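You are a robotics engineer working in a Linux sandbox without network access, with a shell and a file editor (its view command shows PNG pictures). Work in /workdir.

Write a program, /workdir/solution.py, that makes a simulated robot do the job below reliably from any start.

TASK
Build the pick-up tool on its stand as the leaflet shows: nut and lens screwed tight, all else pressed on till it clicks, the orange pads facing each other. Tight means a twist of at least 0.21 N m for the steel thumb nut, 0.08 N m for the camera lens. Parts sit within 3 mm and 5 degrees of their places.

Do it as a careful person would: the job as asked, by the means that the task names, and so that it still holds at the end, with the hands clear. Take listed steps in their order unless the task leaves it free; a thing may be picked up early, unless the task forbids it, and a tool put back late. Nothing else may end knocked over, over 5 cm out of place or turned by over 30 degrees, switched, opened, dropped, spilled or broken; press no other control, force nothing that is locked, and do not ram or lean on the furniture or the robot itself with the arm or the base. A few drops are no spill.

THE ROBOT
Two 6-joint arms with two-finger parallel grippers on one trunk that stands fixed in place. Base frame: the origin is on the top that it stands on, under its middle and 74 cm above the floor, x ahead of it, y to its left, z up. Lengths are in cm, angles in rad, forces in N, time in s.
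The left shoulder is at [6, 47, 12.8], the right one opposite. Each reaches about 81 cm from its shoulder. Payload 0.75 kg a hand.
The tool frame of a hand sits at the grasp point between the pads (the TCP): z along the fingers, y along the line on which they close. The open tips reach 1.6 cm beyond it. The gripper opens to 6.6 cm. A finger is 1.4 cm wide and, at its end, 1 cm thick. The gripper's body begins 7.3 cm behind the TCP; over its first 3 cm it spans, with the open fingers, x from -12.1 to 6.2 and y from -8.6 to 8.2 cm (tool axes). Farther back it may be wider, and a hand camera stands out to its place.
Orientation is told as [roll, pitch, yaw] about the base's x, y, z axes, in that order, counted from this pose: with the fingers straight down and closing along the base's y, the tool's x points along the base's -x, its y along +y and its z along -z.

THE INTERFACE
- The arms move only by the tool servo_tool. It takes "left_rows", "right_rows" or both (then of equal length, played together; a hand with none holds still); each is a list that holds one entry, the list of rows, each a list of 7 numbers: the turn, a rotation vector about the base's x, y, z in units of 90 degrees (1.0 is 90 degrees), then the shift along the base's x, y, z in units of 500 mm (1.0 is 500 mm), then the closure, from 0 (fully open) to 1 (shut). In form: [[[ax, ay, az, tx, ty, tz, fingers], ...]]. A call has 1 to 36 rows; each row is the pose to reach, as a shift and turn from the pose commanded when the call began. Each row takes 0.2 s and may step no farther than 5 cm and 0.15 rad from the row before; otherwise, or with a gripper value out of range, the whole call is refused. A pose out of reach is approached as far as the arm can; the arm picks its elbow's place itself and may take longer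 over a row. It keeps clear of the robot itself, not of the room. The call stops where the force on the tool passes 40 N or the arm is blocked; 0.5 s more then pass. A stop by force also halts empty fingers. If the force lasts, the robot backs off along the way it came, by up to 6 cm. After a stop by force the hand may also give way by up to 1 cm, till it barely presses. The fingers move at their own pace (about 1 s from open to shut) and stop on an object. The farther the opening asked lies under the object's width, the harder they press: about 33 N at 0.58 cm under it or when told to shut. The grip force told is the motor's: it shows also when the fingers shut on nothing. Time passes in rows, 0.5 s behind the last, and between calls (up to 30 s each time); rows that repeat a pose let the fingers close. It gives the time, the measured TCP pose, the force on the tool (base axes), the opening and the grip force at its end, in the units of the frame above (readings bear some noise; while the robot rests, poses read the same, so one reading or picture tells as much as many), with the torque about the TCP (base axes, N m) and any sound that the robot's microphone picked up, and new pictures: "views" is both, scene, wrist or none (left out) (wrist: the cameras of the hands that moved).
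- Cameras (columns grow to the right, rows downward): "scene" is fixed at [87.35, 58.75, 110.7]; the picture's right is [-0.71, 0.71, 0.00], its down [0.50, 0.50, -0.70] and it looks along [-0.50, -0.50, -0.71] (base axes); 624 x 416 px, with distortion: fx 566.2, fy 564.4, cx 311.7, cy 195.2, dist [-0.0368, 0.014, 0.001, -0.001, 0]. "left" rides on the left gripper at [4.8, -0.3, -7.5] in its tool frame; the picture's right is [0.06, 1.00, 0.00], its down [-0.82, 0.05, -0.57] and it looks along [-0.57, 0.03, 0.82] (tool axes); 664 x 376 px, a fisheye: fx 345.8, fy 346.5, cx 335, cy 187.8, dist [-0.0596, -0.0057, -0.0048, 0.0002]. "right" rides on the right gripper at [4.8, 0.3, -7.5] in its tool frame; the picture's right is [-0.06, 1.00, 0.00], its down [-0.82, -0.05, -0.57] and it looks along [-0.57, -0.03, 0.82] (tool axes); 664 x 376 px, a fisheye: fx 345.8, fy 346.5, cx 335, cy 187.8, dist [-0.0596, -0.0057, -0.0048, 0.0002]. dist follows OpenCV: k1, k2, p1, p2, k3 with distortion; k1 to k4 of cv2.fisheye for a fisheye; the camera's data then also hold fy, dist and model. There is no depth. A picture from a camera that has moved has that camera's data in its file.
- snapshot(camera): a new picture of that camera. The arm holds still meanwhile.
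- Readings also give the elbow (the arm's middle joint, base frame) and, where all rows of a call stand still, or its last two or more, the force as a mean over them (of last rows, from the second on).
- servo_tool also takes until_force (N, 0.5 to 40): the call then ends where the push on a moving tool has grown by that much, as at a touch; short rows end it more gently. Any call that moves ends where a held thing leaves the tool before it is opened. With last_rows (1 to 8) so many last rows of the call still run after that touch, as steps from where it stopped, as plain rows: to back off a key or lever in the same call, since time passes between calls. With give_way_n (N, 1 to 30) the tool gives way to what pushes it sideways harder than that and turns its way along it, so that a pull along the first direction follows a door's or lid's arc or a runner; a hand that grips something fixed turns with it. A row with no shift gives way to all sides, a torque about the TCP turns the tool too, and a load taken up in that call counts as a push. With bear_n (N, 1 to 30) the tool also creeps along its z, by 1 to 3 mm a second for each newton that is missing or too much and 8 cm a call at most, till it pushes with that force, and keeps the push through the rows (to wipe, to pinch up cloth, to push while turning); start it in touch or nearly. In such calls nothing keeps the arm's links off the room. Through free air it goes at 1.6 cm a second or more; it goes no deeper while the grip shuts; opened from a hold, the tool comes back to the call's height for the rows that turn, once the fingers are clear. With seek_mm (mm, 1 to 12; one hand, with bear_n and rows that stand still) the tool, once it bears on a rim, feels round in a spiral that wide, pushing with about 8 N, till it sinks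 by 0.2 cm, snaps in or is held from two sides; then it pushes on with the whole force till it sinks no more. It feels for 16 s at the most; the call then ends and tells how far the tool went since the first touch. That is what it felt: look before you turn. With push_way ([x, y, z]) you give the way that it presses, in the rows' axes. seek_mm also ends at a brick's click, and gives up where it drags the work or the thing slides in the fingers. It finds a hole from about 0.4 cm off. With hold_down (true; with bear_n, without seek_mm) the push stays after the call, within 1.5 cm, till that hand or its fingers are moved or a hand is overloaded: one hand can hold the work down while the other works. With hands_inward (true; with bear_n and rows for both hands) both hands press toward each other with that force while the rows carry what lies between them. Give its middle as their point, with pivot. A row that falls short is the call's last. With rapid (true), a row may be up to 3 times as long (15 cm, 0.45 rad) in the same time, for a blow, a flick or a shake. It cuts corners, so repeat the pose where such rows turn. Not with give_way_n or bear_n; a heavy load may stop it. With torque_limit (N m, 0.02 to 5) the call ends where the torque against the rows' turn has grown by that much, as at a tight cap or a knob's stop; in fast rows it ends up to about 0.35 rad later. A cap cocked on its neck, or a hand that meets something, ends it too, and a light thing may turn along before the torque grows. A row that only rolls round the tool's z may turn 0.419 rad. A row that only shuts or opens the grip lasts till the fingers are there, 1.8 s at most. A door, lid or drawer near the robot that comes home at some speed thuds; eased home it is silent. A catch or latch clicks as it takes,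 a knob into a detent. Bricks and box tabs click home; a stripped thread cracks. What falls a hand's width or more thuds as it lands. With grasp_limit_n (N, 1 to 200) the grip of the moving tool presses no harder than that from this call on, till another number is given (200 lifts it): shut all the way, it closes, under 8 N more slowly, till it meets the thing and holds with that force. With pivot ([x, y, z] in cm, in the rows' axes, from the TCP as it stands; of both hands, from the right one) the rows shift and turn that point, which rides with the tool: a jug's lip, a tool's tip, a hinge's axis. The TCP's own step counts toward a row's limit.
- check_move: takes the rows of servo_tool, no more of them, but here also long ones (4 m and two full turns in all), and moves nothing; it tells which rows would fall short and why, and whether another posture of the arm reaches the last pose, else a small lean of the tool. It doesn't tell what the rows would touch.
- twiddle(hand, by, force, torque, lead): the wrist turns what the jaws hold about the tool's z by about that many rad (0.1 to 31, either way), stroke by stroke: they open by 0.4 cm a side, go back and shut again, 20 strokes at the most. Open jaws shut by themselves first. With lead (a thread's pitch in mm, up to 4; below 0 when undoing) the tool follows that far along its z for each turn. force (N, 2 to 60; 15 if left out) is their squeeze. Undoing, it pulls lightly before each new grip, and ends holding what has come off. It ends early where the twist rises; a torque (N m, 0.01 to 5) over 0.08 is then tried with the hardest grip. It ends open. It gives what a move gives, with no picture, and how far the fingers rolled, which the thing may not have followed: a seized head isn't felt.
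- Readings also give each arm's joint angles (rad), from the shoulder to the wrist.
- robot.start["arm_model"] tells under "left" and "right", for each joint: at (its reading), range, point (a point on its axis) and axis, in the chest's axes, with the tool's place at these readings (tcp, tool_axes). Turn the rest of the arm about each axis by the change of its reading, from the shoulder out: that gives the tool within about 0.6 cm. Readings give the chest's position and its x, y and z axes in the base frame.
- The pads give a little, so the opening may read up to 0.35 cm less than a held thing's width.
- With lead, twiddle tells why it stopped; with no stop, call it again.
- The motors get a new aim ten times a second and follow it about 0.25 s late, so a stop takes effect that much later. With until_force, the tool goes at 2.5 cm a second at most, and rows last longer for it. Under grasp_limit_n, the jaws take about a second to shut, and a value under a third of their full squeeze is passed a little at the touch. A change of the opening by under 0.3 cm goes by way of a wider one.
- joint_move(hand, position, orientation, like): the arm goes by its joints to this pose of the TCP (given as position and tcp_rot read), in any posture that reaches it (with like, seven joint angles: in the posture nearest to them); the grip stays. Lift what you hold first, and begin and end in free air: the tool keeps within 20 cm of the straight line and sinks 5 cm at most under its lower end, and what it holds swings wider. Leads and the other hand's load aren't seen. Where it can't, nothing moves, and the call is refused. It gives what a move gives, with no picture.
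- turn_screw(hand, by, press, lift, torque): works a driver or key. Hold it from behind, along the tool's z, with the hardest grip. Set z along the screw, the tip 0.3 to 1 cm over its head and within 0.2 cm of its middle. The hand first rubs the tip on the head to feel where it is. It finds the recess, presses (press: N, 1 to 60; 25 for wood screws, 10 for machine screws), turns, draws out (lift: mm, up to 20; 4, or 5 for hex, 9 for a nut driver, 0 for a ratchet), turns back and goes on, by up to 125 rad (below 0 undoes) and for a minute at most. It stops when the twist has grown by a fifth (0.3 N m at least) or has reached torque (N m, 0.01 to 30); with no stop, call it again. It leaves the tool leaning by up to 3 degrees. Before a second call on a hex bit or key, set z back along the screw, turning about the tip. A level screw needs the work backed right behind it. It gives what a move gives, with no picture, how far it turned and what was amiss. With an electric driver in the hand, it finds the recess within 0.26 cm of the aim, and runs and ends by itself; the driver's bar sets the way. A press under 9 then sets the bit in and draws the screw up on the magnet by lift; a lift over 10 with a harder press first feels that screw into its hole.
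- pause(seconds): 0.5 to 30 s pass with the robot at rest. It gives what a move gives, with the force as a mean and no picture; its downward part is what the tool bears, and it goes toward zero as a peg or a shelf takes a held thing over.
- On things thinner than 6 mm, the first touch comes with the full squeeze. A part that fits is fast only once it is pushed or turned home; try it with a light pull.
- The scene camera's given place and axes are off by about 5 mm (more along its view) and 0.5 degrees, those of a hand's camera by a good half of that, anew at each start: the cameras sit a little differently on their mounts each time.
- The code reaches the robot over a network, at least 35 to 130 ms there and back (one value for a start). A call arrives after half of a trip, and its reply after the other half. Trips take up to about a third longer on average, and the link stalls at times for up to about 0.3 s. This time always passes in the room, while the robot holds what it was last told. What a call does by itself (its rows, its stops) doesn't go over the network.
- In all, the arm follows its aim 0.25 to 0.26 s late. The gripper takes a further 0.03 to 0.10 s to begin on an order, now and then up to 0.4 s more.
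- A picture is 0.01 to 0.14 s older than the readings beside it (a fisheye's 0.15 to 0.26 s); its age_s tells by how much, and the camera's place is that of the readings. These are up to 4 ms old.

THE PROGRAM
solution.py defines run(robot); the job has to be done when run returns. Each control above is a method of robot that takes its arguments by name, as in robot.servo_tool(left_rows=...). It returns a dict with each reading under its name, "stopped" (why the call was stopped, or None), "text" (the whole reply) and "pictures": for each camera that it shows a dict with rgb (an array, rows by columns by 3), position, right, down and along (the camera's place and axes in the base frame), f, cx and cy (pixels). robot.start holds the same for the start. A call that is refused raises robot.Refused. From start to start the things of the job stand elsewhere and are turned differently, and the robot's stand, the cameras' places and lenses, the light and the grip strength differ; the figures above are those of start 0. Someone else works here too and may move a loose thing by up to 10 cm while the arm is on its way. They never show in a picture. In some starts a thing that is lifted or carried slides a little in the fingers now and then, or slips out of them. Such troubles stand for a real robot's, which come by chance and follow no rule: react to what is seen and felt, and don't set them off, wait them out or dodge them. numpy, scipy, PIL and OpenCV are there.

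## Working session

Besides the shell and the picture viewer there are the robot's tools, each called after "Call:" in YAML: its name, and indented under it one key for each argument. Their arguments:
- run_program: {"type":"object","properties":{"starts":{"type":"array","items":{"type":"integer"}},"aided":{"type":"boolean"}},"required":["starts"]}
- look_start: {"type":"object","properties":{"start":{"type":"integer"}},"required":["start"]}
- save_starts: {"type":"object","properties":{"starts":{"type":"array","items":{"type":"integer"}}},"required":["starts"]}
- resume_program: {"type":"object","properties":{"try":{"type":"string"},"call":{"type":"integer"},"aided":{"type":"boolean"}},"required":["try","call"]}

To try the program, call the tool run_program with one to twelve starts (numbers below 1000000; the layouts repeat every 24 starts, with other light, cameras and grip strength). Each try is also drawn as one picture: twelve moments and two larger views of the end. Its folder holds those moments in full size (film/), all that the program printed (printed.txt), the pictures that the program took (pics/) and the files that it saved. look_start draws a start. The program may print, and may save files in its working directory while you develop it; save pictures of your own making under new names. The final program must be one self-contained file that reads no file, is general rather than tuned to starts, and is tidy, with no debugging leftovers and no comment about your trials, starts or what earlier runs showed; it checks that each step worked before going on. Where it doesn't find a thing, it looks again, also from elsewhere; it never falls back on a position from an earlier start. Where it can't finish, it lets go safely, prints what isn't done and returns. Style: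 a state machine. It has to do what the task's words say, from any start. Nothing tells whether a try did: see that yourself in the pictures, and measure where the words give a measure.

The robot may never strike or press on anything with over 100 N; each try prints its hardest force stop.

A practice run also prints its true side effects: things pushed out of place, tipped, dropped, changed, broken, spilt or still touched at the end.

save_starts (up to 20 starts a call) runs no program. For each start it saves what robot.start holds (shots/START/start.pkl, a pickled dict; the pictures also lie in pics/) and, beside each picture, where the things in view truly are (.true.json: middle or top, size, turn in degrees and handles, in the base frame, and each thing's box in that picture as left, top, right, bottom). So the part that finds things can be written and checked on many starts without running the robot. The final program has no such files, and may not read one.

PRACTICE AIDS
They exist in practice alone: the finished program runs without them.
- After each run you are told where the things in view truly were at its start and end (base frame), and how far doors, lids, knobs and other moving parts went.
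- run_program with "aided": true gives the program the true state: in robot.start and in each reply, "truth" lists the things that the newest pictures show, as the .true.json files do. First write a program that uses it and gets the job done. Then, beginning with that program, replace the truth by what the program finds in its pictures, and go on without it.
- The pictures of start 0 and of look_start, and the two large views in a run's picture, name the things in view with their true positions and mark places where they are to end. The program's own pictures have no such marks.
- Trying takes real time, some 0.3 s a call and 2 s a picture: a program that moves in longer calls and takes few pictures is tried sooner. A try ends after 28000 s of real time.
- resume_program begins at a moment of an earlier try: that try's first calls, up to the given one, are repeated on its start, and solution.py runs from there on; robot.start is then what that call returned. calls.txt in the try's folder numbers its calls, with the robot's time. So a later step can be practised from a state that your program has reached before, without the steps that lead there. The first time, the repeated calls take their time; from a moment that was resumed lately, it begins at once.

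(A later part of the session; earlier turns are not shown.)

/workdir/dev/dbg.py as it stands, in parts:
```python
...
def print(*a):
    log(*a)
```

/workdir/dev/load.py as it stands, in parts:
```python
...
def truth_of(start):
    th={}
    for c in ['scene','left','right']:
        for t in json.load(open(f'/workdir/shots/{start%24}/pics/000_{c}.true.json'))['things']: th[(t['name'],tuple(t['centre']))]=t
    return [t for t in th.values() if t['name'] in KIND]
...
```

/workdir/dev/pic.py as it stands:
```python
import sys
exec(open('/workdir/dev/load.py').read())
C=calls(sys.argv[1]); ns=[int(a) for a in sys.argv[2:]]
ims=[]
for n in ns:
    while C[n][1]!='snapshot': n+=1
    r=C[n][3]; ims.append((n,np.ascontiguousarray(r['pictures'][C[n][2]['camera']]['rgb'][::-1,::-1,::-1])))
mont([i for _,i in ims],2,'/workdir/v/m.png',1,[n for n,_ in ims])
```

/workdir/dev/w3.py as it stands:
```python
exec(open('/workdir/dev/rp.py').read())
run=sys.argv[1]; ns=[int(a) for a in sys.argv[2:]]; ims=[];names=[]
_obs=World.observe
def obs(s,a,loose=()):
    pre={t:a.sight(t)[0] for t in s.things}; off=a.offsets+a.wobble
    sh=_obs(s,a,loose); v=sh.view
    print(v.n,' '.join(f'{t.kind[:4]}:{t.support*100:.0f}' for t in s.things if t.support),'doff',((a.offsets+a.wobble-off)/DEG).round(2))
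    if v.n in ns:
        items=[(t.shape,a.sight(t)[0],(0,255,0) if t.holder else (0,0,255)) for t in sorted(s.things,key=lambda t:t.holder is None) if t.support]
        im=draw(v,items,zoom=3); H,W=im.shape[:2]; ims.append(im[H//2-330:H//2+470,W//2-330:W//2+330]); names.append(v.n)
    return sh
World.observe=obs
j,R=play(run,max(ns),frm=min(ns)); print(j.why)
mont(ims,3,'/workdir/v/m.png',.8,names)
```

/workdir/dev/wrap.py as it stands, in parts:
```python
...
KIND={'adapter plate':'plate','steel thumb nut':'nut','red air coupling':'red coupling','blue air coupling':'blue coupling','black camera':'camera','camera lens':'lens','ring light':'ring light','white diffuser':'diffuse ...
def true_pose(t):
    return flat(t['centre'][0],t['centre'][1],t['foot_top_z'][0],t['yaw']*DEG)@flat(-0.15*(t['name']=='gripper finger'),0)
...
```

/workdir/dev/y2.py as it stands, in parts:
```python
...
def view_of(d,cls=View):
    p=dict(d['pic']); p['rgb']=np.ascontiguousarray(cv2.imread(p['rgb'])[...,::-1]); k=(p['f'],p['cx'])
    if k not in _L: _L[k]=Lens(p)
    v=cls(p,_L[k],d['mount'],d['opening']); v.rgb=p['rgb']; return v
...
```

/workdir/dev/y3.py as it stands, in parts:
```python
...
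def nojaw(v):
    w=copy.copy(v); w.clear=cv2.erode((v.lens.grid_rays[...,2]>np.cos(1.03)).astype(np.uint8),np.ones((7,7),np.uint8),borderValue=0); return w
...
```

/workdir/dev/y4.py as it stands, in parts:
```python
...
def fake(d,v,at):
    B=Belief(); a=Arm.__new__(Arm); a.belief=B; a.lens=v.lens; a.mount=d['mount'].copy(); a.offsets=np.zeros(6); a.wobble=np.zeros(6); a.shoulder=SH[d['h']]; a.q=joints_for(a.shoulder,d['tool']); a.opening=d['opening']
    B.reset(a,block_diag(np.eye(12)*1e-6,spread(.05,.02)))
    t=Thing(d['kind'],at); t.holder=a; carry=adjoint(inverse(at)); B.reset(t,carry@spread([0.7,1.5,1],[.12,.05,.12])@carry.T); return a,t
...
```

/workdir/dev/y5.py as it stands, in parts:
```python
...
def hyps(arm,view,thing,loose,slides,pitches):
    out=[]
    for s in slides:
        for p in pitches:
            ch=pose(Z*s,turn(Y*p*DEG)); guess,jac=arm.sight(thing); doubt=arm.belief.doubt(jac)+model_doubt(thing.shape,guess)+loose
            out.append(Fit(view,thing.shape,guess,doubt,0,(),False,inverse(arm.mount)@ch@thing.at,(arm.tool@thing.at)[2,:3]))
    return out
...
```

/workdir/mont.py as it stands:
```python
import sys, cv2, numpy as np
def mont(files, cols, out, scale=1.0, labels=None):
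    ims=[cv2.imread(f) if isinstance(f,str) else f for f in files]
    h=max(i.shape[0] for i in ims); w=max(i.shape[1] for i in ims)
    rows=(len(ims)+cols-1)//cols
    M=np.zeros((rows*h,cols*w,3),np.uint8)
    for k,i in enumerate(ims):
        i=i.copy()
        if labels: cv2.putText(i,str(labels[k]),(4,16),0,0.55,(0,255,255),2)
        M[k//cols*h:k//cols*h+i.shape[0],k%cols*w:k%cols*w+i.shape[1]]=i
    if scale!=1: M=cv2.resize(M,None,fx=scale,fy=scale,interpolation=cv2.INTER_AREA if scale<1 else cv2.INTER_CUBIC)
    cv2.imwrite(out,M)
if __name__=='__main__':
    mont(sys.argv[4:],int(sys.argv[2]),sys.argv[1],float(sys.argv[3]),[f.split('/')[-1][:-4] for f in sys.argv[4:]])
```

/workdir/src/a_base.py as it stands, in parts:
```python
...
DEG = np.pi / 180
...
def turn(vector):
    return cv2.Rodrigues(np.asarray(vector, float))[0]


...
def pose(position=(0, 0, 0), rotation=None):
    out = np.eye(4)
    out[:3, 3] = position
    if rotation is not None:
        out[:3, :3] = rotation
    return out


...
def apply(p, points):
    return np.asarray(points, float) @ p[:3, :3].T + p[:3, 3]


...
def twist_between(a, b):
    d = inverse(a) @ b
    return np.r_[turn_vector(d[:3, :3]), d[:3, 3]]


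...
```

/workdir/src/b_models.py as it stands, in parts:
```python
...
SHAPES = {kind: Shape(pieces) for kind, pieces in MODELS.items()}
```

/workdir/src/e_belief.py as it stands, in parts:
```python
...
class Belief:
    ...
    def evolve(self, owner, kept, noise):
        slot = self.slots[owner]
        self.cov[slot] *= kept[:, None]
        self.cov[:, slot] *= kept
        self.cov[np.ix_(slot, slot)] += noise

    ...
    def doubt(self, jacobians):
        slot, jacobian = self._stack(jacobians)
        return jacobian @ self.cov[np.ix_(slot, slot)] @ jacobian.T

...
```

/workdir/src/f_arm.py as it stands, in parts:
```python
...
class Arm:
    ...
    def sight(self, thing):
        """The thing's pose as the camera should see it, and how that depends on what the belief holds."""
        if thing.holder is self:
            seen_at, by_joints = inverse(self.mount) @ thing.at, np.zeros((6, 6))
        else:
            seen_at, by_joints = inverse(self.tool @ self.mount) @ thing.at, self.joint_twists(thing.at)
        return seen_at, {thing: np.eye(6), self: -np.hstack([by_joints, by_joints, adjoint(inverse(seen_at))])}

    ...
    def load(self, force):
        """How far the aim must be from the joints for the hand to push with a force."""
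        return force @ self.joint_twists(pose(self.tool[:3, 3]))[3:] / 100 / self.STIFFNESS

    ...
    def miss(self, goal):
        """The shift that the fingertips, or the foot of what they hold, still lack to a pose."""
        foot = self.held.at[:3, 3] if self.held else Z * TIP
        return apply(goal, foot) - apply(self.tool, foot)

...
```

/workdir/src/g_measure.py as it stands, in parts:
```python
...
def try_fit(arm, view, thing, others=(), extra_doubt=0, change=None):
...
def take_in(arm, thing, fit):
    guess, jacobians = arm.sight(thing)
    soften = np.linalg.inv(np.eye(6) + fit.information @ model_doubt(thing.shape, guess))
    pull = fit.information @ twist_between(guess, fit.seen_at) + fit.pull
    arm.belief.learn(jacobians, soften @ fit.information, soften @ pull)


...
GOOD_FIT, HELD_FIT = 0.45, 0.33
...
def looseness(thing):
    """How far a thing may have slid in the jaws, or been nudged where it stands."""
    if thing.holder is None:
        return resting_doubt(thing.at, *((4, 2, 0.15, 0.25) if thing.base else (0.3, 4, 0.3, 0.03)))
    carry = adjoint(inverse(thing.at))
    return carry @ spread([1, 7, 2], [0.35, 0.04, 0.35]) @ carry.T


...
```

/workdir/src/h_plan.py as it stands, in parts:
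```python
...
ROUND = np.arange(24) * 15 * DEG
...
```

View /workdir/v/m.png

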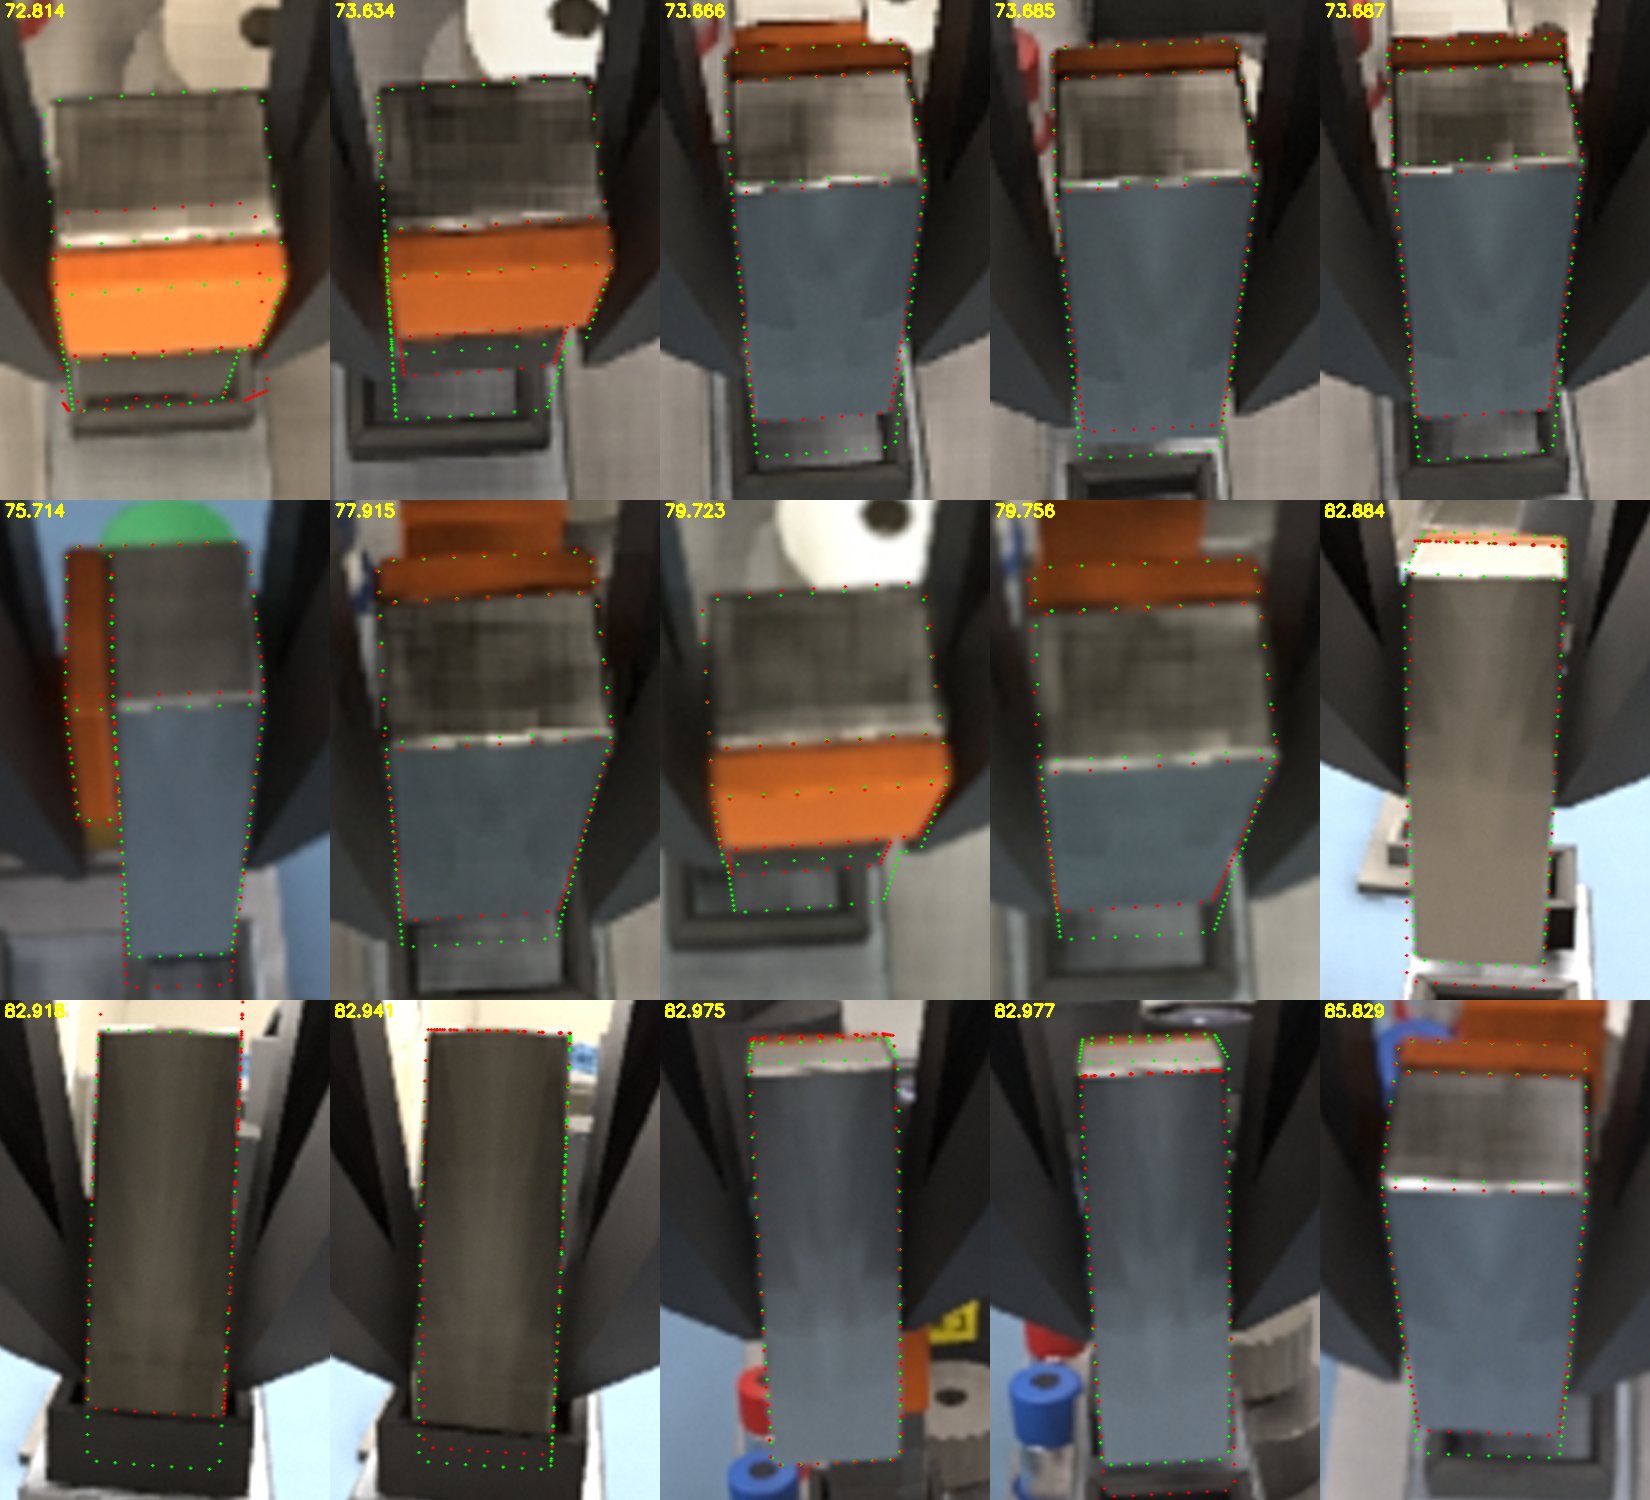

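```bash
cd /workdir; cat > dev/y6.py <<'E'
exec(open('/workdir/dev/y5.py').read().split("\nif __name__")[0])
rng=np.random.default_rng(0)
for kind in sys.argv[1:]:
    S=[d for d in D if d['kind']==kind and d['tilt']<12]; S=S[::max(1,len(S)//(30 if kind in('finger','cup') else 14))]
    res={}
    for d in S:
        v=view_of(d); w=nojaw(v)
        a,t=fake(d,v,d['at']); f=max(hyps(a,w,t,looseness(t),(-.2,0,.2),(0,-4,4)),key=lambda f:f.support); ref=d['mount']@f.seen_at
        for name,(s,p) in dict(none=(0,0),up4=(.4,0),up8p=(.8,8),up13=(1.3,0),dn5=(-.5,-5)).items():
            at0=pose(rng.normal(0,.08,3)*(1,0,1)+Z*s,turn(Y*p*DEG))@ref
            a,t=fake(d,v,at0); L=looseness(t); tight=try_fit(a,w,t); H=hyps(a,w,t,3*L,np.arange(-1.6,.9,.4),(-8,0,8)); wide=max(H,key=lambda f:f.support)
            guess,jac=a.sight(t); miss=twist_between(guess,wide.seen_at); sur=miss@np.linalg.solve(a.belief.doubt(jac)+getattr(wide,'doubt',np.eye(6)),miss)
            for m,ok in dict(tight=False,m04=wide.support>tight.support+.04,m02=wide.support>tight.support+.02,sur=wide.support>tight.support+(.01 if sur>12 else .04)).items():
                a,t=fake(d,v,at0); f=tight
                if ok and wide.support>HELD_FIT+.05: a.belief.evolve(t,np.ones(6),3*L); f=wide
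                if f.support>HELD_FIT: take_in(a,t,f)
                e=(t.at-ref)[:3,3]; res.setdefault((name,m),[]).append((abs(e[0]),abs(e[2]),f.support))
    print(kind,len(S))
    for name in dict.fromkeys(k[0] for k in res):
        print('  ',name.ljust(5),' | '.join('%s bad %2d x%.2f z%.2f s%.2f'%(m,((r:=np.array(res[name,m]))[:,:2].max(1)>.2).sum(),*np.percentile(r[:,:2],75,axis=0),np.median(r[:,2])) for m in ('tight','m04','m02','sur')),flush=True)
E
time (python3 dev/y6.py finger nut lens "gripper body" diffuser > v/a.txt & python3 dev/y6.py cup "blue coupling" camera "ring light" "vacuum block" > v/b.txt; wait); cat v/a.txt v/b.txt
```

```text
finger 33
   none  tight bad  0 x0.01 z0.02 s0.72 | m04 bad  0 x0.01 z0.02 s0.72 | m02 bad  0 x0.01 z0.02 s0.72 | sur bad  0 x0.01 z0.02 s0.72
   up4   tight bad  1 x0.05 z0.13 s0.71 | m04 bad  0 x0.04 z0.12 s0.71 | m02 bad  0 x0.02 z0.07 s0.72 | sur bad  0 x0.04 z0.11 s0.71
   up8p  tight bad 29 x0.34 z0.56 s0.52 | m04 bad  2 x0.01 z0.02 s0.72 | m02 bad  2 x0.01 z0.02 s0.72 | sur bad  2 x0.01 z0.02 s0.72
   up13  tight bad 33 x0.24 z1.34 s0.40 | m04 bad  2 x0.01 z0.03 s0.72 | m02 bad  1 x0.01 z0.03 s0.72 | sur bad  1 x0.01 z0.03 s0.72
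   dn5   tight bad  7 x0.04 z0.17 s0.66 | m04 bad  1 x0.01 z0.11 s0.71 | m02 bad  1 x0.00 z0.01 s0.73 | sur bad  1 x0.00 z0.01 s0.73
nut 17
   none  tight bad  0 x0.02 z0.03 s0.70 | m04 bad  0 x0.02 z0.03 s0.70 | m02 bad  0 x0.02 z0.03 s0.70 | sur bad  0 x0.02 z0.03 s0.70
   up4   tight bad  0 x0.06 z0.11 s0.70 | m04 bad  0 x0.06 z0.11 s0.70 | m02 bad  0 x0.06 z0.11 s0.70 | sur bad  0 x0.04 z0.08 s0.70
   up8p  tight bad 12 x0.29 z0.85 s0.37 | m04 bad  0 x0.01 z0.02 s0.71 | m02 bad  0 x0.01 z0.02 s0.71 | sur bad  0 x0.01 z0.02 s0.71
   up13  tight bad 17 x0.07 z1.34 s0.25 | m04 bad  0 x0.01 z0.02 s0.71 | m02 bad  0 x0.01 z0.02 s0.71 | sur bad  0 x0.01 z0.02 s0.71
   dn5   tight bad  0 x0.02 z0.11 s0.65 | m04 bad  0 x0.02 z0.10 s0.67 | m02 bad  0 x0.00 z0.01 s0.71 | sur bad  0 x0.00 z0.01 s0.71
lens 18
   none  tight bad  0 x0.01 z0.01 s0.41 | m04 bad  0 x0.01 z0.01 s0.41 | m02 bad  0 x0.01 z0.01 s0.41 | sur bad  0 x0.01 z0.01 s0.41
   up4   tight bad 17 x0.12 z0.45 s0.29 | m04 bad  5 x0.05 z0.26 s0.41 | m02 bad  5 x0.05 z0.26 s0.41 | sur bad  5 x0.05 z0.26 s0.41
   up8p  tight bad 18 x0.35 z0.82 s0.23 | m04 bad  7 x0.26 z0.74 s0.39 | m02 bad  7 x0.26 z0.74 s0.39 | sur bad  7 x0.26 z0.74 s0.39
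   up13  tight bad 18 x0.06 z1.37 s0.19 | m04 bad  5 x0.02 z0.25 s0.41 | m02 bad  5 x0.02 z0.25 s0.41 | sur bad  5 x0.02 z0.25 s0.41
   dn5   tight bad  9 x0.18 z0.53 s0.36 | m04 bad  2 x0.02 z0.05 s0.41 | m02 bad  2 x0.02 z0.05 s0.41 | sur bad  2 x0.02 z0.05 s0.41
gripper body 15
   none  tight bad  0 x0.01 z0.01 s0.41 | m04 bad  1 x0.01 z0.01 s0.43 | m02 bad  1 x0.01 z0.01 s0.43 | sur bad  1 x0.01 z0.01 s0.43
   up4   tight bad  3 x0.02 z0.12 s0.40 | m04 bad  2 x0.02 z0.06 s0.43 | m02 bad  2 x0.02 z0.06 s0.43 | sur bad  2 x0.02 z0.04 s0.43
   up8p  tight bad 15 x0.48 z0.85 s0.26 | m04 bad  1 x0.00 z0.01 s0.41 | m02 bad  1 x0.00 z0.01 s0.41 | sur bad  1 x0.00 z0.01 s0.41
   up13  tight bad 15 x0.09 z1.37 s0.22 | m04 bad  2 x0.01 z0.01 s0.43 | m02 bad  2 x0.01 z0.01 s0.43 | sur bad  2 x0.01 z0.01 s0.43
   dn5   tight bad  1 x0.03 z0.07 s0.41 | m04 bad  1 x0.01 z0.06 s0.43 | m02 bad  1 x0.01 z0.05 s0.43 | sur bad  1 x0.01 z0.05 s0.43
diffuser 16
   none  tight bad  0 x0.01 z0.01 s0.71 | m04 bad  0 x0.01 z0.01 s0.71 | m02 bad  0 x0.01 z0.01 s0.71 | sur bad  0 x0.01 z0.01 s0.71
   up4   tight bad  0 x0.02 z0.05 s0.71 | m04 bad  0 x0.02 z0.05 s0.71 | m02 bad  0 x0.02 z0.05 s0.71 | sur bad  0 x0.01 z0.04 s0.71
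   up8p  tight bad 15 x0.19 z0.82 s0.34 | m04 bad  0 x0.00 z0.00 s0.72 | m02 bad  0 x0.00 z0.00 s0.72 | sur bad  0 x0.00 z0.00 s0.72
   up13  tight bad 16 x0.08 z1.41 s0.27 | m04 bad  0 x0.00 z0.01 s0.72 | m02 bad  0 x0.00 z0.01 s0.72 | sur bad  0 x0.00 z0.01 s0.72
   dn5   tight bad  0 x0.01 z0.04 s0.71 | m04 bad  0 x0.01 z0.04 s0.71 | m02 bad  0 x0.01 z0.04 s0.71 | sur bad  0 x0.01 z0.04 s0.71
cup 32
   none  tight bad  0 x0.02 z0.04 s0.58 | m04 bad  2 x0.02 z0.04 s0.62 | m02 bad  2 x0.03 z0.04 s0.62 | sur bad  2 x0.02 z0.04 s0.62
   up4   tight bad 10 x0.10 z0.21 s0.57 | m04 bad  4 x0.09 z0.17 s0.61 | m02 bad  2 x0.08 z0.14 s0.61 | sur bad  4 x0.09 z0.17 s0.61
   up8p  tight bad 32 x0.29 z0.83 s0.35 | m04 bad  2 x0.03 z0.06 s0.60 | m02 bad  2 x0.04 z0.06 s0.60 | sur bad  2 x0.04 z0.06 s0.60
   up13  tight bad 32 x0.11 z1.32 s0.26 | m04 bad  5 x0.04 z0.07 s0.62 | m02 bad  5 x0.04 z0.07 s0.62 | sur bad  5 x0.04 z0.07 s0.62
   dn5   tight bad 21 x0.08 z0.25 s0.54 | m04 bad  6 x0.06 z0.04 s0.62 | m02 bad  4 x0.02 z0.02 s0.62 | sur bad  2 x0.02 z0.02 s0.62
blue coupling 15
   none  tight bad  0 x0.02 z0.05 s0.51 | m04 bad  0 x0.03 z0.05 s0.51 | m02 bad  0 x0.03 z0.05 s0.51 | sur bad  0 x0.03 z0.05 s0.51
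   up4   tight bad  5 x0.10 z0.22 s0.49 | m04 bad  1 x0.06 z0.14 s0.51 | m02 bad  0 x0.05 z0.12 s0.52 | sur bad  1 x0.05 z0.13 s0.51
   up8p  tight bad 15 x0.40 z0.96 s0.33 | m04 bad  0 x0.02 z0.04 s0.52 | m02 bad  0 x0.02 z0.04 s0.52 | sur bad  0 x0.02 z0.04 s0.52
   up13  tight bad 15 x0.16 z1.34 s0.35 | m04 bad  1 x0.02 z0.05 s0.54 | m02 bad  1 x0.02 z0.05 s0.54 | sur bad  1 x0.02 z0.05 s0.54
   dn5   tight bad 12 x0.06 z0.29 s0.46 | m04 bad  3 x0.07 z0.08 s0.54 | m02 bad  2 x0.07 z0.04 s0.54 | sur bad  2 x0.07 z0.04 s0.54
camera 15
   none  tight bad  0 x0.00 z0.01 s0.48 | m04 bad  0 x0.00 z0.01 s0.48 | m02 bad  0 x0.00 z0.01 s0.48 | sur bad  0 x0.00 z0.01 s0.48
   up4   tight bad  1 x0.02 z0.05 s0.48 | m04 bad  0 x0.02 z0.05 s0.48 | m02 bad  0 x0.02 z0.05 s0.48 | sur bad  0 x0.02 z0.05 s0.48
   up8p  tight bad 15 x0.57 z0.88 s0.25 | m04 bad  0 x0.00 z0.01 s0.48 | m02 bad  0 x0.00 z0.01 s0.48 | sur bad  0 x0.00 z0.01 s0.48
   up13  tight bad 15 x0.06 z1.36 s0.17 | m04 bad  0 x0.00 z0.01 s0.48 | m02 bad  0 x0.00 z0.01 s0.48 | sur bad  0 x0.00 z0.01 s0.48
   dn5   tight bad 15 x0.37 z0.56 s0.26 | m04 bad  0 x0.00 z0.00 s0.48 | m02 bad  0 x0.00 z0.00 s0.48 | sur bad  0 x0.00 z0.00 s0.48
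ring light 15
   none  tight bad  0 x0.00 z0.00 s0.53 | m04 bad  0 x0.00 z0.00 s0.53 | m02 bad  0 x0.00 z0.00 s0.53 | sur bad  0 x0.00 z0.00 s0.53
   up4   tight bad  2 x0.02 z0.04 s0.53 | m04 bad  0 x0.01 z0.04 s0.53 | m02 bad  0 x0.01 z0.04 s0.53 | sur bad  0 x0.01 z0.04 s0.53
   up8p  tight bad 15 x0.25 z0.83 s0.23 | m04 bad  0 x0.00 z0.00 s0.53 | m02 bad  0 x0.00 z0.00 s0.53 | sur bad  0 x0.00 z0.00 s0.53
   up13  tight bad 15 x0.08 z1.38 s0.18 | m04 bad  0 x0.00 z0.01 s0.53 | m02 bad  0 x0.00 z0.01 s0.53 | sur bad  0 x0.00 z0.01 s0.53
   dn5   tight bad  4 x0.06 z0.21 s0.52 | m04 bad  0 x0.00 z0.03 s0.52 | m02 bad  0 x0.00 z0.03 s0.52 | sur bad  0 x0.00 z0.03 s0.53
vacuum block 15
   none  tight bad  0 x0.02 z0.11 s0.51 | m04 bad  0 x0.02 z0.11 s0.51 | m02 bad  0 x0.01 z0.09 s0.51 | sur bad  0 x0.02 z0.11 s0.51
   up4   tight bad 10 x0.06 z0.36 s0.45 | m04 bad  2 x0.03 z0.14 s0.51 | m02 bad  2 x0.03 z0.14 s0.51 | sur bad  2 x0.03 z0.14 s0.51
   up8p  tight bad 14 x0.26 z0.75 s0.38 | m04 bad  2 x0.02 z0.10 s0.50 | m02 bad  2 x0.02 z0.10 s0.50 | sur bad  2 x0.02 z0.10 s0.50
   up13  tight bad 15 x0.08 z1.33 s0.30 | m04 bad  1 x0.01 z0.03 s0.52 | m02 bad  1 x0.01 z0.03 s0.52 | sur bad  1 x0.01 z0.03 s0.52
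   dn5   tight bad 10 x0.18 z0.29 s0.45 | m04 bad  3 x0.06 z0.17 s0.49 | m02 bad  3 x0.07 z0.14 s0.49 | sur bad  3 x0.07 z0.14 s0.49
real	4m21.198s
user	8m4.615s
sys	0m2.604s
```

```bash
cd /workdir; cat dev/w6.py; python3 dev/w6.py 047; python3 dev/w6.py 045
```

```text
import glob,re,sys
for f in sorted(glob.glob(f'runs/{sys.argv[1]}_start*/log.txt')):
    out=[]; cur=''; prev=''
    L=open(f).read().split('\n')
    for i,l in enumerate(L):
        m=re.match(r'\[(\d+) \d+s\] +(.*)',l)
        if not m: continue
        n,t=m.groups()
        if t.startswith('== '): cur=t.split('s ',1)[1][:4] if 'RESEAT' not in t else 'R'; ph='pick'
        if t.startswith('RESEAT'): out.append(f"R({t.split()[2][:4]},{t.split()[1]},{re.search(r'w[0-9.]+ -?[0-9]+/-?[0-9]+',t)[0]})")
        if t.startswith('inserted'): ph='ins'
        if t.startswith('CHECK') and 'PRESS' in t: ph='press'
        if t.startswith(('range','stroke')): ph='screw'
        if t.startswith('!') and 'pop' in t: out.append(f"POP@{n}:{cur}-{ph}" if cur!='R' else 'pop'); 
        elif t.startswith('!') and 'snap' in t and cur=='R': out.append('snap')
    print(f[5:-8],' '.join(out)[:420])
047_start129 POP@456:lens-pick POP@515:lens-screw R(came,6,w4.03 -1/-0) snap
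047_start84 POP@502:lens-screw R(came,6,w4.03 0/-0) snap
047_start85 POP@600:lens-screw POP@642:lens-screw R(came,6,w4.03 90/-0) snap
047_start86 POP@448:lens-screw POP@453:lens-screw R(came,6,w4.03 1/-0) snap POP@761:ring-press R(came,6,w4.02 -180/-48) snap POP@811:diff-pick R(came,6,w4.03 179/-48) snap
047_start87 POP@495:lens-pick R(came,6,w4.02 1/-0) snap
047_start88 POP@454:lens-screw POP@489:lens-screw R(came,6,w4.02 -90/0) snap
047_start90 POP@463:lens-pick R(came,6,w4.02 0/0) snap POP@842:cup -press R(vacu,6,w1.81 -89/-0) snap pop R(vacu,6,w5.01 0/0) pop R(cup,6,w1.82 -44/0) R(vacu,9,w5.00 1/0) snap pop R(vacu,9,w5.00 1/0) snap pop R(vacu,9,w5.00 1/0) snap pop R(vacu,9,w5.00 1/0) R(grip,6,w5.21 0/0) snap R(grip,6,w5.21 0/0) pop R(cup,9,w1.82 106/0) R(vacu,14,w1.82 -89/-0) snap R(vacu,14,w5.00 1/0) pop R(grip,9,w5.21 0/0) snap R(grip,9,w5.21 0/0) POP@1
047_start91 POP@629:lens-pick R(came,6,w4.03 -179/0) snap
047_start92 POP@434:lens-pick POP@479:lens-screw POP@486:lens-screw POP@503:lens-screw R(came,6,w4.02 -1/0) snap POP@733:ring-pick R(came,6,w4.03 180/-48) snap
047_start93 POP@435:lens-pick R(came,6,w4.03 -90/0) snap POP@993:ring-press R(came,6,w4.02 -180/-48) snap
047_start94 POP@523:lens-screw POP@570:lens-screw R(came,6,w4.02 -0/-0) snap POP@815:ring-press R(came,6,w4.03 180/-48) snap
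047_start95 POP@526:lens-pick R(came,6,w4.02 -90/-0) snap POP@839:ring-press R(came,6,w4.06 -179/-48) R(came,9,w4.05 -179/-48) R(came,14,w4.03 -178/-48) R(ring,200,w5.78 0/-0) R(came,200,w4.03 -178/-48) snap
045_start72 POP@641:lens-screw POP@921:ring-press R([23.,camera,w4.03 90/-48) snap
045_start73 POP@445:lens-screw POP@482:lens-screw R([13.,camera,w4.02 -1/-0) snap POP@757:ring-press R([13.,camera,w4.02 179/-48) snap
045_start74 
045_start75 POP@500:lens-screw R([12.,camera,w4.02 -0/0) snap
045_start76 POP@698:lens-screw R([13.,camera,w4.02 -1/0) snap POP@835:cup -press
045_start77 POP@703:lens-screw
045_start78 POP@444:lens-pick POP@495:lens-screw R([13.,camera,w4.02 1/0) snap
045_start79 POP@447:lens-pick R([12.,camera,w4.02 0/0) snap POP@802:ring-pick R([12.,camera,w4.03 -180/-48) snap pop R(ligh,ring,w5.78 -30/0) R(coup,red,w1.40 15/0) R(ligh,ring,w5.78 -15/0) R(coup,red,w1.40 15/0) pop R([12.,camera,w4.02 -179/-48) snap pop R(coup,blue,w1.39 0/-12) pop pop pop R(ligh,ring,w5.78 -30/0) R(coup,red,w1.40 15/0) R(ligh,ring,w5.78 -30/0)
045_start80 
045_start81 POP@441:lens-pick POP@505:lens-screw R([12.,camera,w4.02 0/-0) snap
045_start82 POP@577:lens-screw R([12.,camera,w4.02 -89/0) snap POP@1039:ring-press R([12.,camera,w4.06 -179/-48) snap pop R([12.,camera,w4.02 -179/-48) snap pop R(ligh,ring,w5.78 -59/-0) R(coup,red,w1.40 46/-0) R(ligh,ring,w5.78 -59/-0) R(coup,red,w1.40 46/-0) pop snap R(coup,blue,w1.44 -14/-0) R(ligh,ring,w5.78 -59/-0) R([12.,camera,w4.02 -179/-48) R(coup,blue,w1.43 -14/-0) pop R(ligh,ring,w5.78 -59/-0) R(body,gripper,w5.20 0/-
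045_start83 POP@456:lens-screw POP@503:lens-screw R([22.,camera,w4.02 -0/-0) snap POP@756:ring-press R([22.,camera,w4.02 0/-48) R([22.,camera,w4.02 180/-48) R(ligh,ring,w5.78 45/0) R(coup,red,w1.40 -120/-0) pop snap R([22.,camera,w4.33 -0/0) R(ligh,ring,w5.78 45/0) R([22.,camera,w4.34 1/0) R(coup,blue,w1.39 -180/-12) pop pop snap pop R(ligh,ring,w5.78 45/0) R([22.,camera,w4.34 1/0) R(ligh,ring,w5.78 45/0) R(body,gripper,w5.20 -1
```

```bash
cd /workdir; grep -v " see " runs/047_start91/log.txt | cut -c1-210 | sed -n 1,45p
```

```text
[28 74s] SURVEY missing ['plate', 'nut', 'stand']
[28 74s]  hints plat1.38(11,31,-0.0,t0) stan1.21(13,4,0.1,t3) plat1.05(43,14,0.2,t1) nut1.05(-4,14,-0.0,t0) nut1.03(16,24,0.6,t50) plat1.01(48,-16,0.2,t6)
[38 114s]  inspected>1.07 plat1.38(11,31,0.0,t0)
[46 128s]  inspected>1.07 stan1.27(13,4,0.0,t0)
[54 143s]  inspected>1.07 nut1.11(-4,14,-0.1,t0)
[68 154s] == state53 real 428s plate [12. 31.] l c7.3 w3.80 66/-0>60/-0 (22s)
[77 167s]  merit plate 1.32
[80 170s]  merit plate 1.07
[105 219s]  sink False  22.5/68 17.5/35 15.7/24 15.6/16 14.9/11 14.8/8 8.3/11 7.5/10 7.4/9 7.4/9 7.3/9 7.2/8 5.3/17 4.8/19 4.7/20 4.6/22 4.6/22 4.5/22 xy [-0.8 -2.1]
[106 219s] Trouble: the plate does not go in.
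[119 255s]   !  stopped in row 2 (left hand): the force on the tool passed its limit at 40 N (the readings are from after the stop)
[119 255s]  sink False  10.4/78 8.2/57 6.4/32 4.2/28 2.8/15 2.0/16 2.0/16 2.0/17 xy [-1.7 -0.4]
[125 262s]  hints plat1.39(11,31,0.1,t0)
[133 268s]  inspected>1.07 plat1.38(11,31,0.1,t0)
[148 276s] == state132 real 657s plate [11. 31.] l c7.4 w3.80 20/-0>60/-0 (16s)
[157 289s]  merit plate 1.28
[160 292s]  merit plate 1.03
[178 324s]  sink True  19.9/41 16.9/18 16.8/16 15.1/9 12.4/2 9.5/18 6.8/18 6.8/15 1.7/3 1.6/6 -1.0/6 xy [-0.2 -0.5]
[180 331s]  sink True  2.6/12 0.5/11 xy [ 0.8 -0.8]
[181 331s]  inserted None [ 1.1  0.5  1.6  0.4 -0.2  0.2] grip 32.9
[184 334s] CHECK plate SEARCH sup0.68 [ 0.8  0.1  0.4 -0.2  0.2  0.4] true [12.7, 3.9] z4.3 yaw-90.0 tilt0
[224 345s] == state183 real 790s nut [-4. 14.] l c23.5 w2.75 0/12>60/12 MOVE to [24.01 -8.    0.01] up1.0 (36s)
[227 355s]  merit nut 1.05
[230 359s]  merit nut 0.93
[245 384s]  sink False  7.2/15 7.0/8 4.2/14 3.4/9 3.4/9 3.4/20 3.4/20 3.4/20 3.4/20 xy [ 1.4 -1.4]
[253 397s]  hints nut1.41(24,-8,0.0,t0) nut0.92(16,-44,0.6,t50)
[261 405s]  inspected>1.07 nut1.35(24,-8,0.0,t0)
[265 405s] == state260 real 880s nut [24. -8.] r c7.3 w2.75 -30/0>15/-0 (3s)
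[268 409s]  merit nut 1.26
[271 413s]  merit nut 1.22
[292 439s]  sink False  20.4/15 16.4/5 15.8/7 12.6/7 10.0/9 8.8/12 7.2/5 6.1/6 1.9/3 1.9/3 1.9/3 1.9/3 1.9/3 1.9/3 xy [0.2 0.2]
[293 439s]  inserted None [ 0.5  0.1  6.1 -0.1 -0.1  0.1] grip 32.9
[296 443s] CHECK nut TIGHTEN sup0.54 [ 0.4  0.2  6.1  0.5 -0.2  0.1] true [12.7, 4.0] z7.3 yaw27.0 tilt0
[298 446s]  range [-1.43  2.8 ] at 1.17
[310 463s]  stroke 4.22/4.23 False sq18 tw0.08 at [-0.1  0.4 -0.4]
[318 477s]  stroke 4.22/4.23 False sq18 tw0.08 at [-0.2 -0.3 -0.9]
[325 492s]  stroke 4.22/4.23 False sq18 tw0.08 at [-0.1 -2.2 -1.9]
[335 510s]  stroke 4.22/4.23 False sq18 tw0.08 at [ 0.5  1.1 -1.9]
[342 525s]  stroke 4.22/4.23 False sq18 tw0.08 at [-0.1  0.   0.1]
[350 539s]  stroke 4.22/4.23 False sq18 tw0.08 at [ 0.1 -0.1  0.6]
[359 555s]  stroke 4.21/4.23 False sq18 tw0.08 at [-0.  -0.7  0.3]
[367 569s]  stroke 4.22/4.23 False sq18 tw0.08 at [ 0.4  0.4 -0. ]
[376 585s]  stroke 4.22/4.23 False sq18 tw0.08 at [0.3 0.2 0.5]
[384 596s]   !  stopped in row 3 (right hand): the torque grew by the amount asked
[385 597s]  stroke 0.38/4.23 True sq18 tw0.08 at [0.7 1.3 0.2]
```

```bash
cd /workdir; grep -n " see \|merit plate" runs/047_start91/log.txt | sed -n 1,22p | cut -c1-150; python3 dev/w3.py 047_start91 80 86 88 106 2>&1 | tail -12
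```

```text
3:[34 107s]  see diff:70 came:69 
4:[38 114s]  see came:63 
6:[42 119s]  see red :86 vacu:78 lens:58 
7:[46 128s]  see vacu:76 fing:80 
9:[50 136s]  see fing:74 plat:75 stan:58 
10:[54 143s]  see fing:53 stan:61 
13:[71 161s]  see red :86 vacu:76 lens:42 fing:75 stan:71 nut:51 
14:[74 163s]  see red :86 vacu:69 diff:75 lens:37 fing:74 stan:70 nut:47 
15:[77 167s]  see diff:71 plat:74 
16:[77 167s]  merit plate 1.32
17:[80 170s]  see plat:65 
18:[80 170s]  merit plate 1.07
19:[86 180s]  see diff:71 lens:58 fing:58 plat:11 nut:46 
20:[88 192s]  see diff:70 lens:49 fing:63 plat:10 nut:44 
22:[106 219s]  see diff:70 lens:49 fing:74 plat:6 nut:44 
24:[111 236s]  see diff:73 plat:12 
27:[125 262s]  see diff:71 came:68 
29:[129 264s]  see came:68 
30:[133 268s]  see  
33:[151 283s]  see red :86 vacu:73 lens:53 fing:75 stan:70 nut:54 
34:[154 285s]  see red :84 vacu:72 diff:63 lens:39 fing:75 stan:69 nut:45 
35:[157 289s]  see came:70 plat:78 
Trouble: the right hand has no way there.
71 joint_move vs snapshot
Traceback (most recent call last):
  File "/workdir/dev/w3.py", line 14, in <module>
    mont(ims,3,'/workdir/v/m.png',.8,names)
    ~~~~^^^^^^^^^^^^^^^^^^^^^^^^^^^^^^^^^^^
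  File "/workdir/mont.py", line 4, in mont
    h=max(i.shape[0] for i in ims); w=max(i.shape[1] for i in ims)
ValueError: max() iterable argument is empty
```

```bash
cd /workdir; python3 dev/pic.py 047_start91 80 86 88 106 111 165; cat dev/t30.py | head -20; python3 dev/t30.py 047_start91 80 88 | cut -c1-220
```

```text
exec(open('/workdir/dev/load.py').read())
def show(run,lo,hi):
    for n,name,kw,r in calls(run)[lo:hi+1]:
        h='left' if 'left_rows' in kw else 'right' if 'right_rows' in kw else None
        if not h or name!='servo_tool': print(n,name); continue
        rows=np.array(kw[h+'_rows'][0]); print(n,h[0],f"t{r['t']:.1f}",len(rows),(rows[-1,3:6]*500).round(1),(rows[-1,:3]*90).round(1),round(rows[-1,6],2),{k:v for k,v in kw.items() if 'rows' not in k and k!='views'},r[h+'_position'],np.degrees(r[h+'_tcp_rot']).round(1),'F',r[h+'_wrist_force'],r[h+'_gripper_width'],r[h+'_grasp_force'],r.get('heard') or '',(r['stopped'] or '')[:50])
if __name__=='__main__': show(sys.argv[1],int(sys.argv[2]),int(sys.argv[3]))
80 snapshot
81 l t173.6 10 [  0.9   0.5 -20.3] [-0.5 -0.  -0.3] 0.24 {} [11.26, 31.03, 2.54] [ 0.4 -0.2 62.4] F [-1.5, -0.8, 4.5] 5.0 0.2  
82 l t174.8 1 [0. 0. 0.] [0. 0. 0.] 1.0 {'grasp_limit_n': 200} [11.36, 31.04, 2.46] [ 0.1 -0.1 62.3] F [-0.1, -4.9, 4.0] 3.76 32.8  
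83 l t176.4 5 [ 1.6 -5.  35.2] [-1.3 -0.4 -0.1] 1.0 {} [11.25, 31.28, 5.09] [ 0.5 -0.5 62.3] F [1.6, -0.2, -12.8] 3.76 33.1  
84 check_move
85 l t180.0 14 [  11.2 -272.1   73.2] [ 0.7 -0.  -5.9] 1.0 {} [12.93, 3.98, 12.07] [ 0.7 -1.1 56.7] F [-1.3, 12.2, -5.2] 3.65 33.6  
86 snapshot
87 l t191.9 8 [-3.9  2.3 -9.9] [-2.8  0.  -0. ] 1.0 {} [12.21, 3.67, 11.76] [-1.7  2.2 56.4] F [0.5, -0.6, 1.4] 3.65 32.9  
88 snapshot
```

View /workdir/v/m.png

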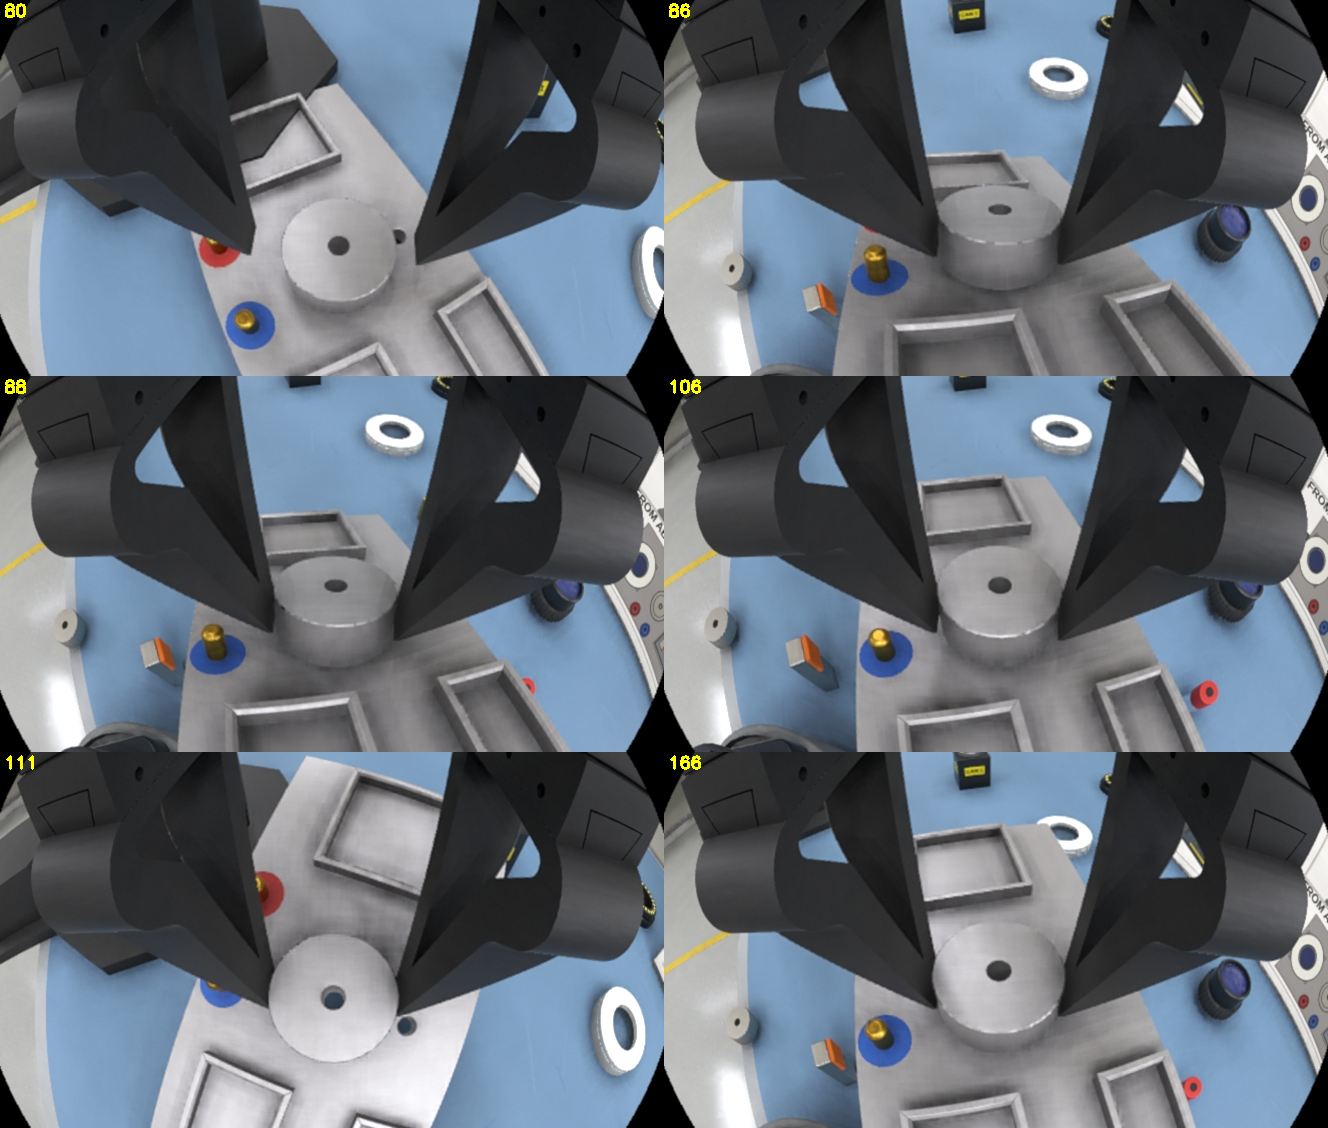

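```bash
cd /workdir; cat > dev/y7.py <<'E'
exec(open('/workdir/dev/load.py').read())
for L in range(24):
    out=[]
    for t in truth_of(L):
        k=KIND[t['name']]
        if k=='rest' or t['tilt']>20: continue
        P=apply(true_pose(t),SHAPES[k].corners if k in('plate','camera','gripper body','vacuum block','finger') else [(SHAPES[k].high[0]*np.cos(a),SHAPES[k].high[0]*np.sin(a),0) for a in ROUND])
        if k=='plate': P=apply(true_pose(t),SHAPES[k].hull)
        for nm,c,r in (('L',(6,47),11),('R',(6,-47),11),('P',(0,0),8)):
            d=np.linalg.norm(P[:,:2]-c,axis=1); i=d.argmin()
            if d[i]<r: out.append(f"{k}:{nm}{d[i]:.1f}@{(P[i,:2]-c).round(1)}")
    print(L,out)
E
python3 dev/y7.py
```

```text
0 []
1 []
2 []
3 []
4 ['plate:L7.4@[ 0.1 -7.4]']
5 []
6 ['plate:L8.9@[ 1.4 -8.8]']
7 []
8 []
9 ['cup:R10.0@[1.5 9.9]']
10 []
11 []
12 []
13 ['nut:P7.1@[-1.2  7. ]', 'gripper body:P7.1@[5.3 4.7]']
14 []
15 ['plate:L10.8@[ -1.8 -10.7]']
16 []
17 []
18 []
19 ['plate:L7.2@[ 1.6 -7.1]']
20 []
21 []
22 []
23 []
```

```bash
cd /workdir; for r in 045_start76 045_start78 045_start77; do echo $r; grep -m12 -n "plate\|plat:" runs/$r/log.txt | cut -c1-170; done; ls runs | tr '\n' ' '
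```

```text
045_start76
6:[63 91s] == state35 real 286s plate [ 6. 30.] l c9.1 w3.80 -114/0>-120/0 (47s)
7:[66 105s]  see nut:83 blue:87 ring:62 plat:77 came:73 
8:[66 105s]  merit plate 1.27
9:[69 109s]  see blue:89 plat:71 came:79 
10:[69 109s]  merit plate 1.01
11:[75 120s]  see diff:80 grip:68 plat:70 SLID [2.6  0.78 9.02] [ 2.3   2.08 -7.49]
12:[77 129s]  see diff:86 grip:64 plat:70 
14:[88 145s]  see diff:84 grip:62 lens:67 plat:60 cup:69 stan:64 SLID [ 3.63  0.21 -1.3 ] [ 1.6   4.32 -6.58]
15:[88 145s] Trouble: the plate does not go in.
16:[93 157s]  see diff:82 grip:56 plat:68 
17:[95 159s]  see diff:85 grip:61 plat:68 
19:[108 177s]  see diff:82 grip:54 lens:68 plat:68 rest:43 stan:63 
045_start78
6:[56 98s] == state37 real 305s plate [13. 29.] l c7.7 w3.80 -93/-0>-150/0 (35s)
7:[59 107s]  see came:75 lens:65 plat:68 
8:[59 107s]  merit plate 1.29
9:[62 110s]  see came:79 plat:62 
10:[62 110s]  merit plate 0.92
11:[68 121s]  see plat:54 rest:48 
12:[70 124s]  see plat:55 grip:61 
14:[82 140s]  see plat:54 fing:64 stan:61 
16:[85 144s]  see plat:69 grip:71 fing:50 stan:67 
17:[85 144s] CHECK plate SEARCH sup0.69 [ 1.2 -0.3  0.6  0.1 -0.3  1.7] true [12.7, -1.1] z4.3 yaw-90.0 tilt0
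23:[103 168s]  see vacu:66 came:72 nut:79 plat:75 rest:52 fing:76 stan:58 
24:[105 170s]  see came:68 nut:70 plat:69 rest:53 fing:76 
045_start77
9:[76 110s]  see plat:18 cup:84 fing:63 nut:40 rest:55 
18:[126 166s] == state105 real 435s plate [ 7. 16.] l c6.8 w3.80 -59/0>-150/-0 (36s)
19:[129 174s]  see plat:70 red :76 fing:76 diff:70 stan:55 fing:69 
20:[129 174s]  merit plate 1.22
21:[132 178s]  see plat:64 red :71 fing:77 
22:[132 178s]  merit plate 0.9
24:[137 186s] Trouble: the plate slipped out of the left hand.
30:[171 211s] == state150 real 518s plate [ 7. 16.] l c7.1 w3.80 151/-0>60/0 (27s)
31:[175 227s]  see came:68 plat:78 
32:[175 227s]  merit plate 1.2
33:[178 231s]  see plat:72 
34:[178 231s]  merit plate 1.01
002_start1 004_start1 005_start2 006_start2 007_start2 008_start2 009_start2 010_start2 011_start2 012_start2 013_start2 014_start2 015_start2 016_start2 017_start2 018_start2 019_start2 020_start2 021_start2 022_start2 023_start2 024_start2 025_start2 026_start2 027_start2 028_start2 029_start2 030_start2 031_start2 032_start2 033_start2 034_start2 035_start0 035_start13 035_start3 035_start4 035_start8 035_start9 036_start0 036_start4 037_start0 038_start0 038_start1 038_start5 038_start7 039_start0 039_start1 039_start10 039_start12 039_start5 040_start0 040_start1 040_start12 040_start120 040_start121 040_start2 040_start5 040_start7 041_start0 041_start1 041_start2 041_start7 042_start10 042_start11 042_start14 042_start15 042_start5 042_start6 043_start24 043_start25 043_start26 043_start27 043_start28 043_start29 043_start30 043_start31 043_start32 043_start33 043_start34 043_start35 044_start36 044_start37 044_start39 044_start40 044_start42 044_start43 044_start44 044_start45 044_start46 044_start47 044_start51 045_start72 045_start73 045_start74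 045_start75 045_start76 045_start77 045_start78 045_start79 045_start80 045_start81 045_start82 045_start83 046_start100 046_start102 046_start103 046_start104 046_start105 046_start96 046_start97 046_start99 047_start129 047_start84 047_start85 047_start86 047_start87 047_start88 047_start90 047_start91 047_start92 047_start93 047_start94 047_start95 x044_57 
```

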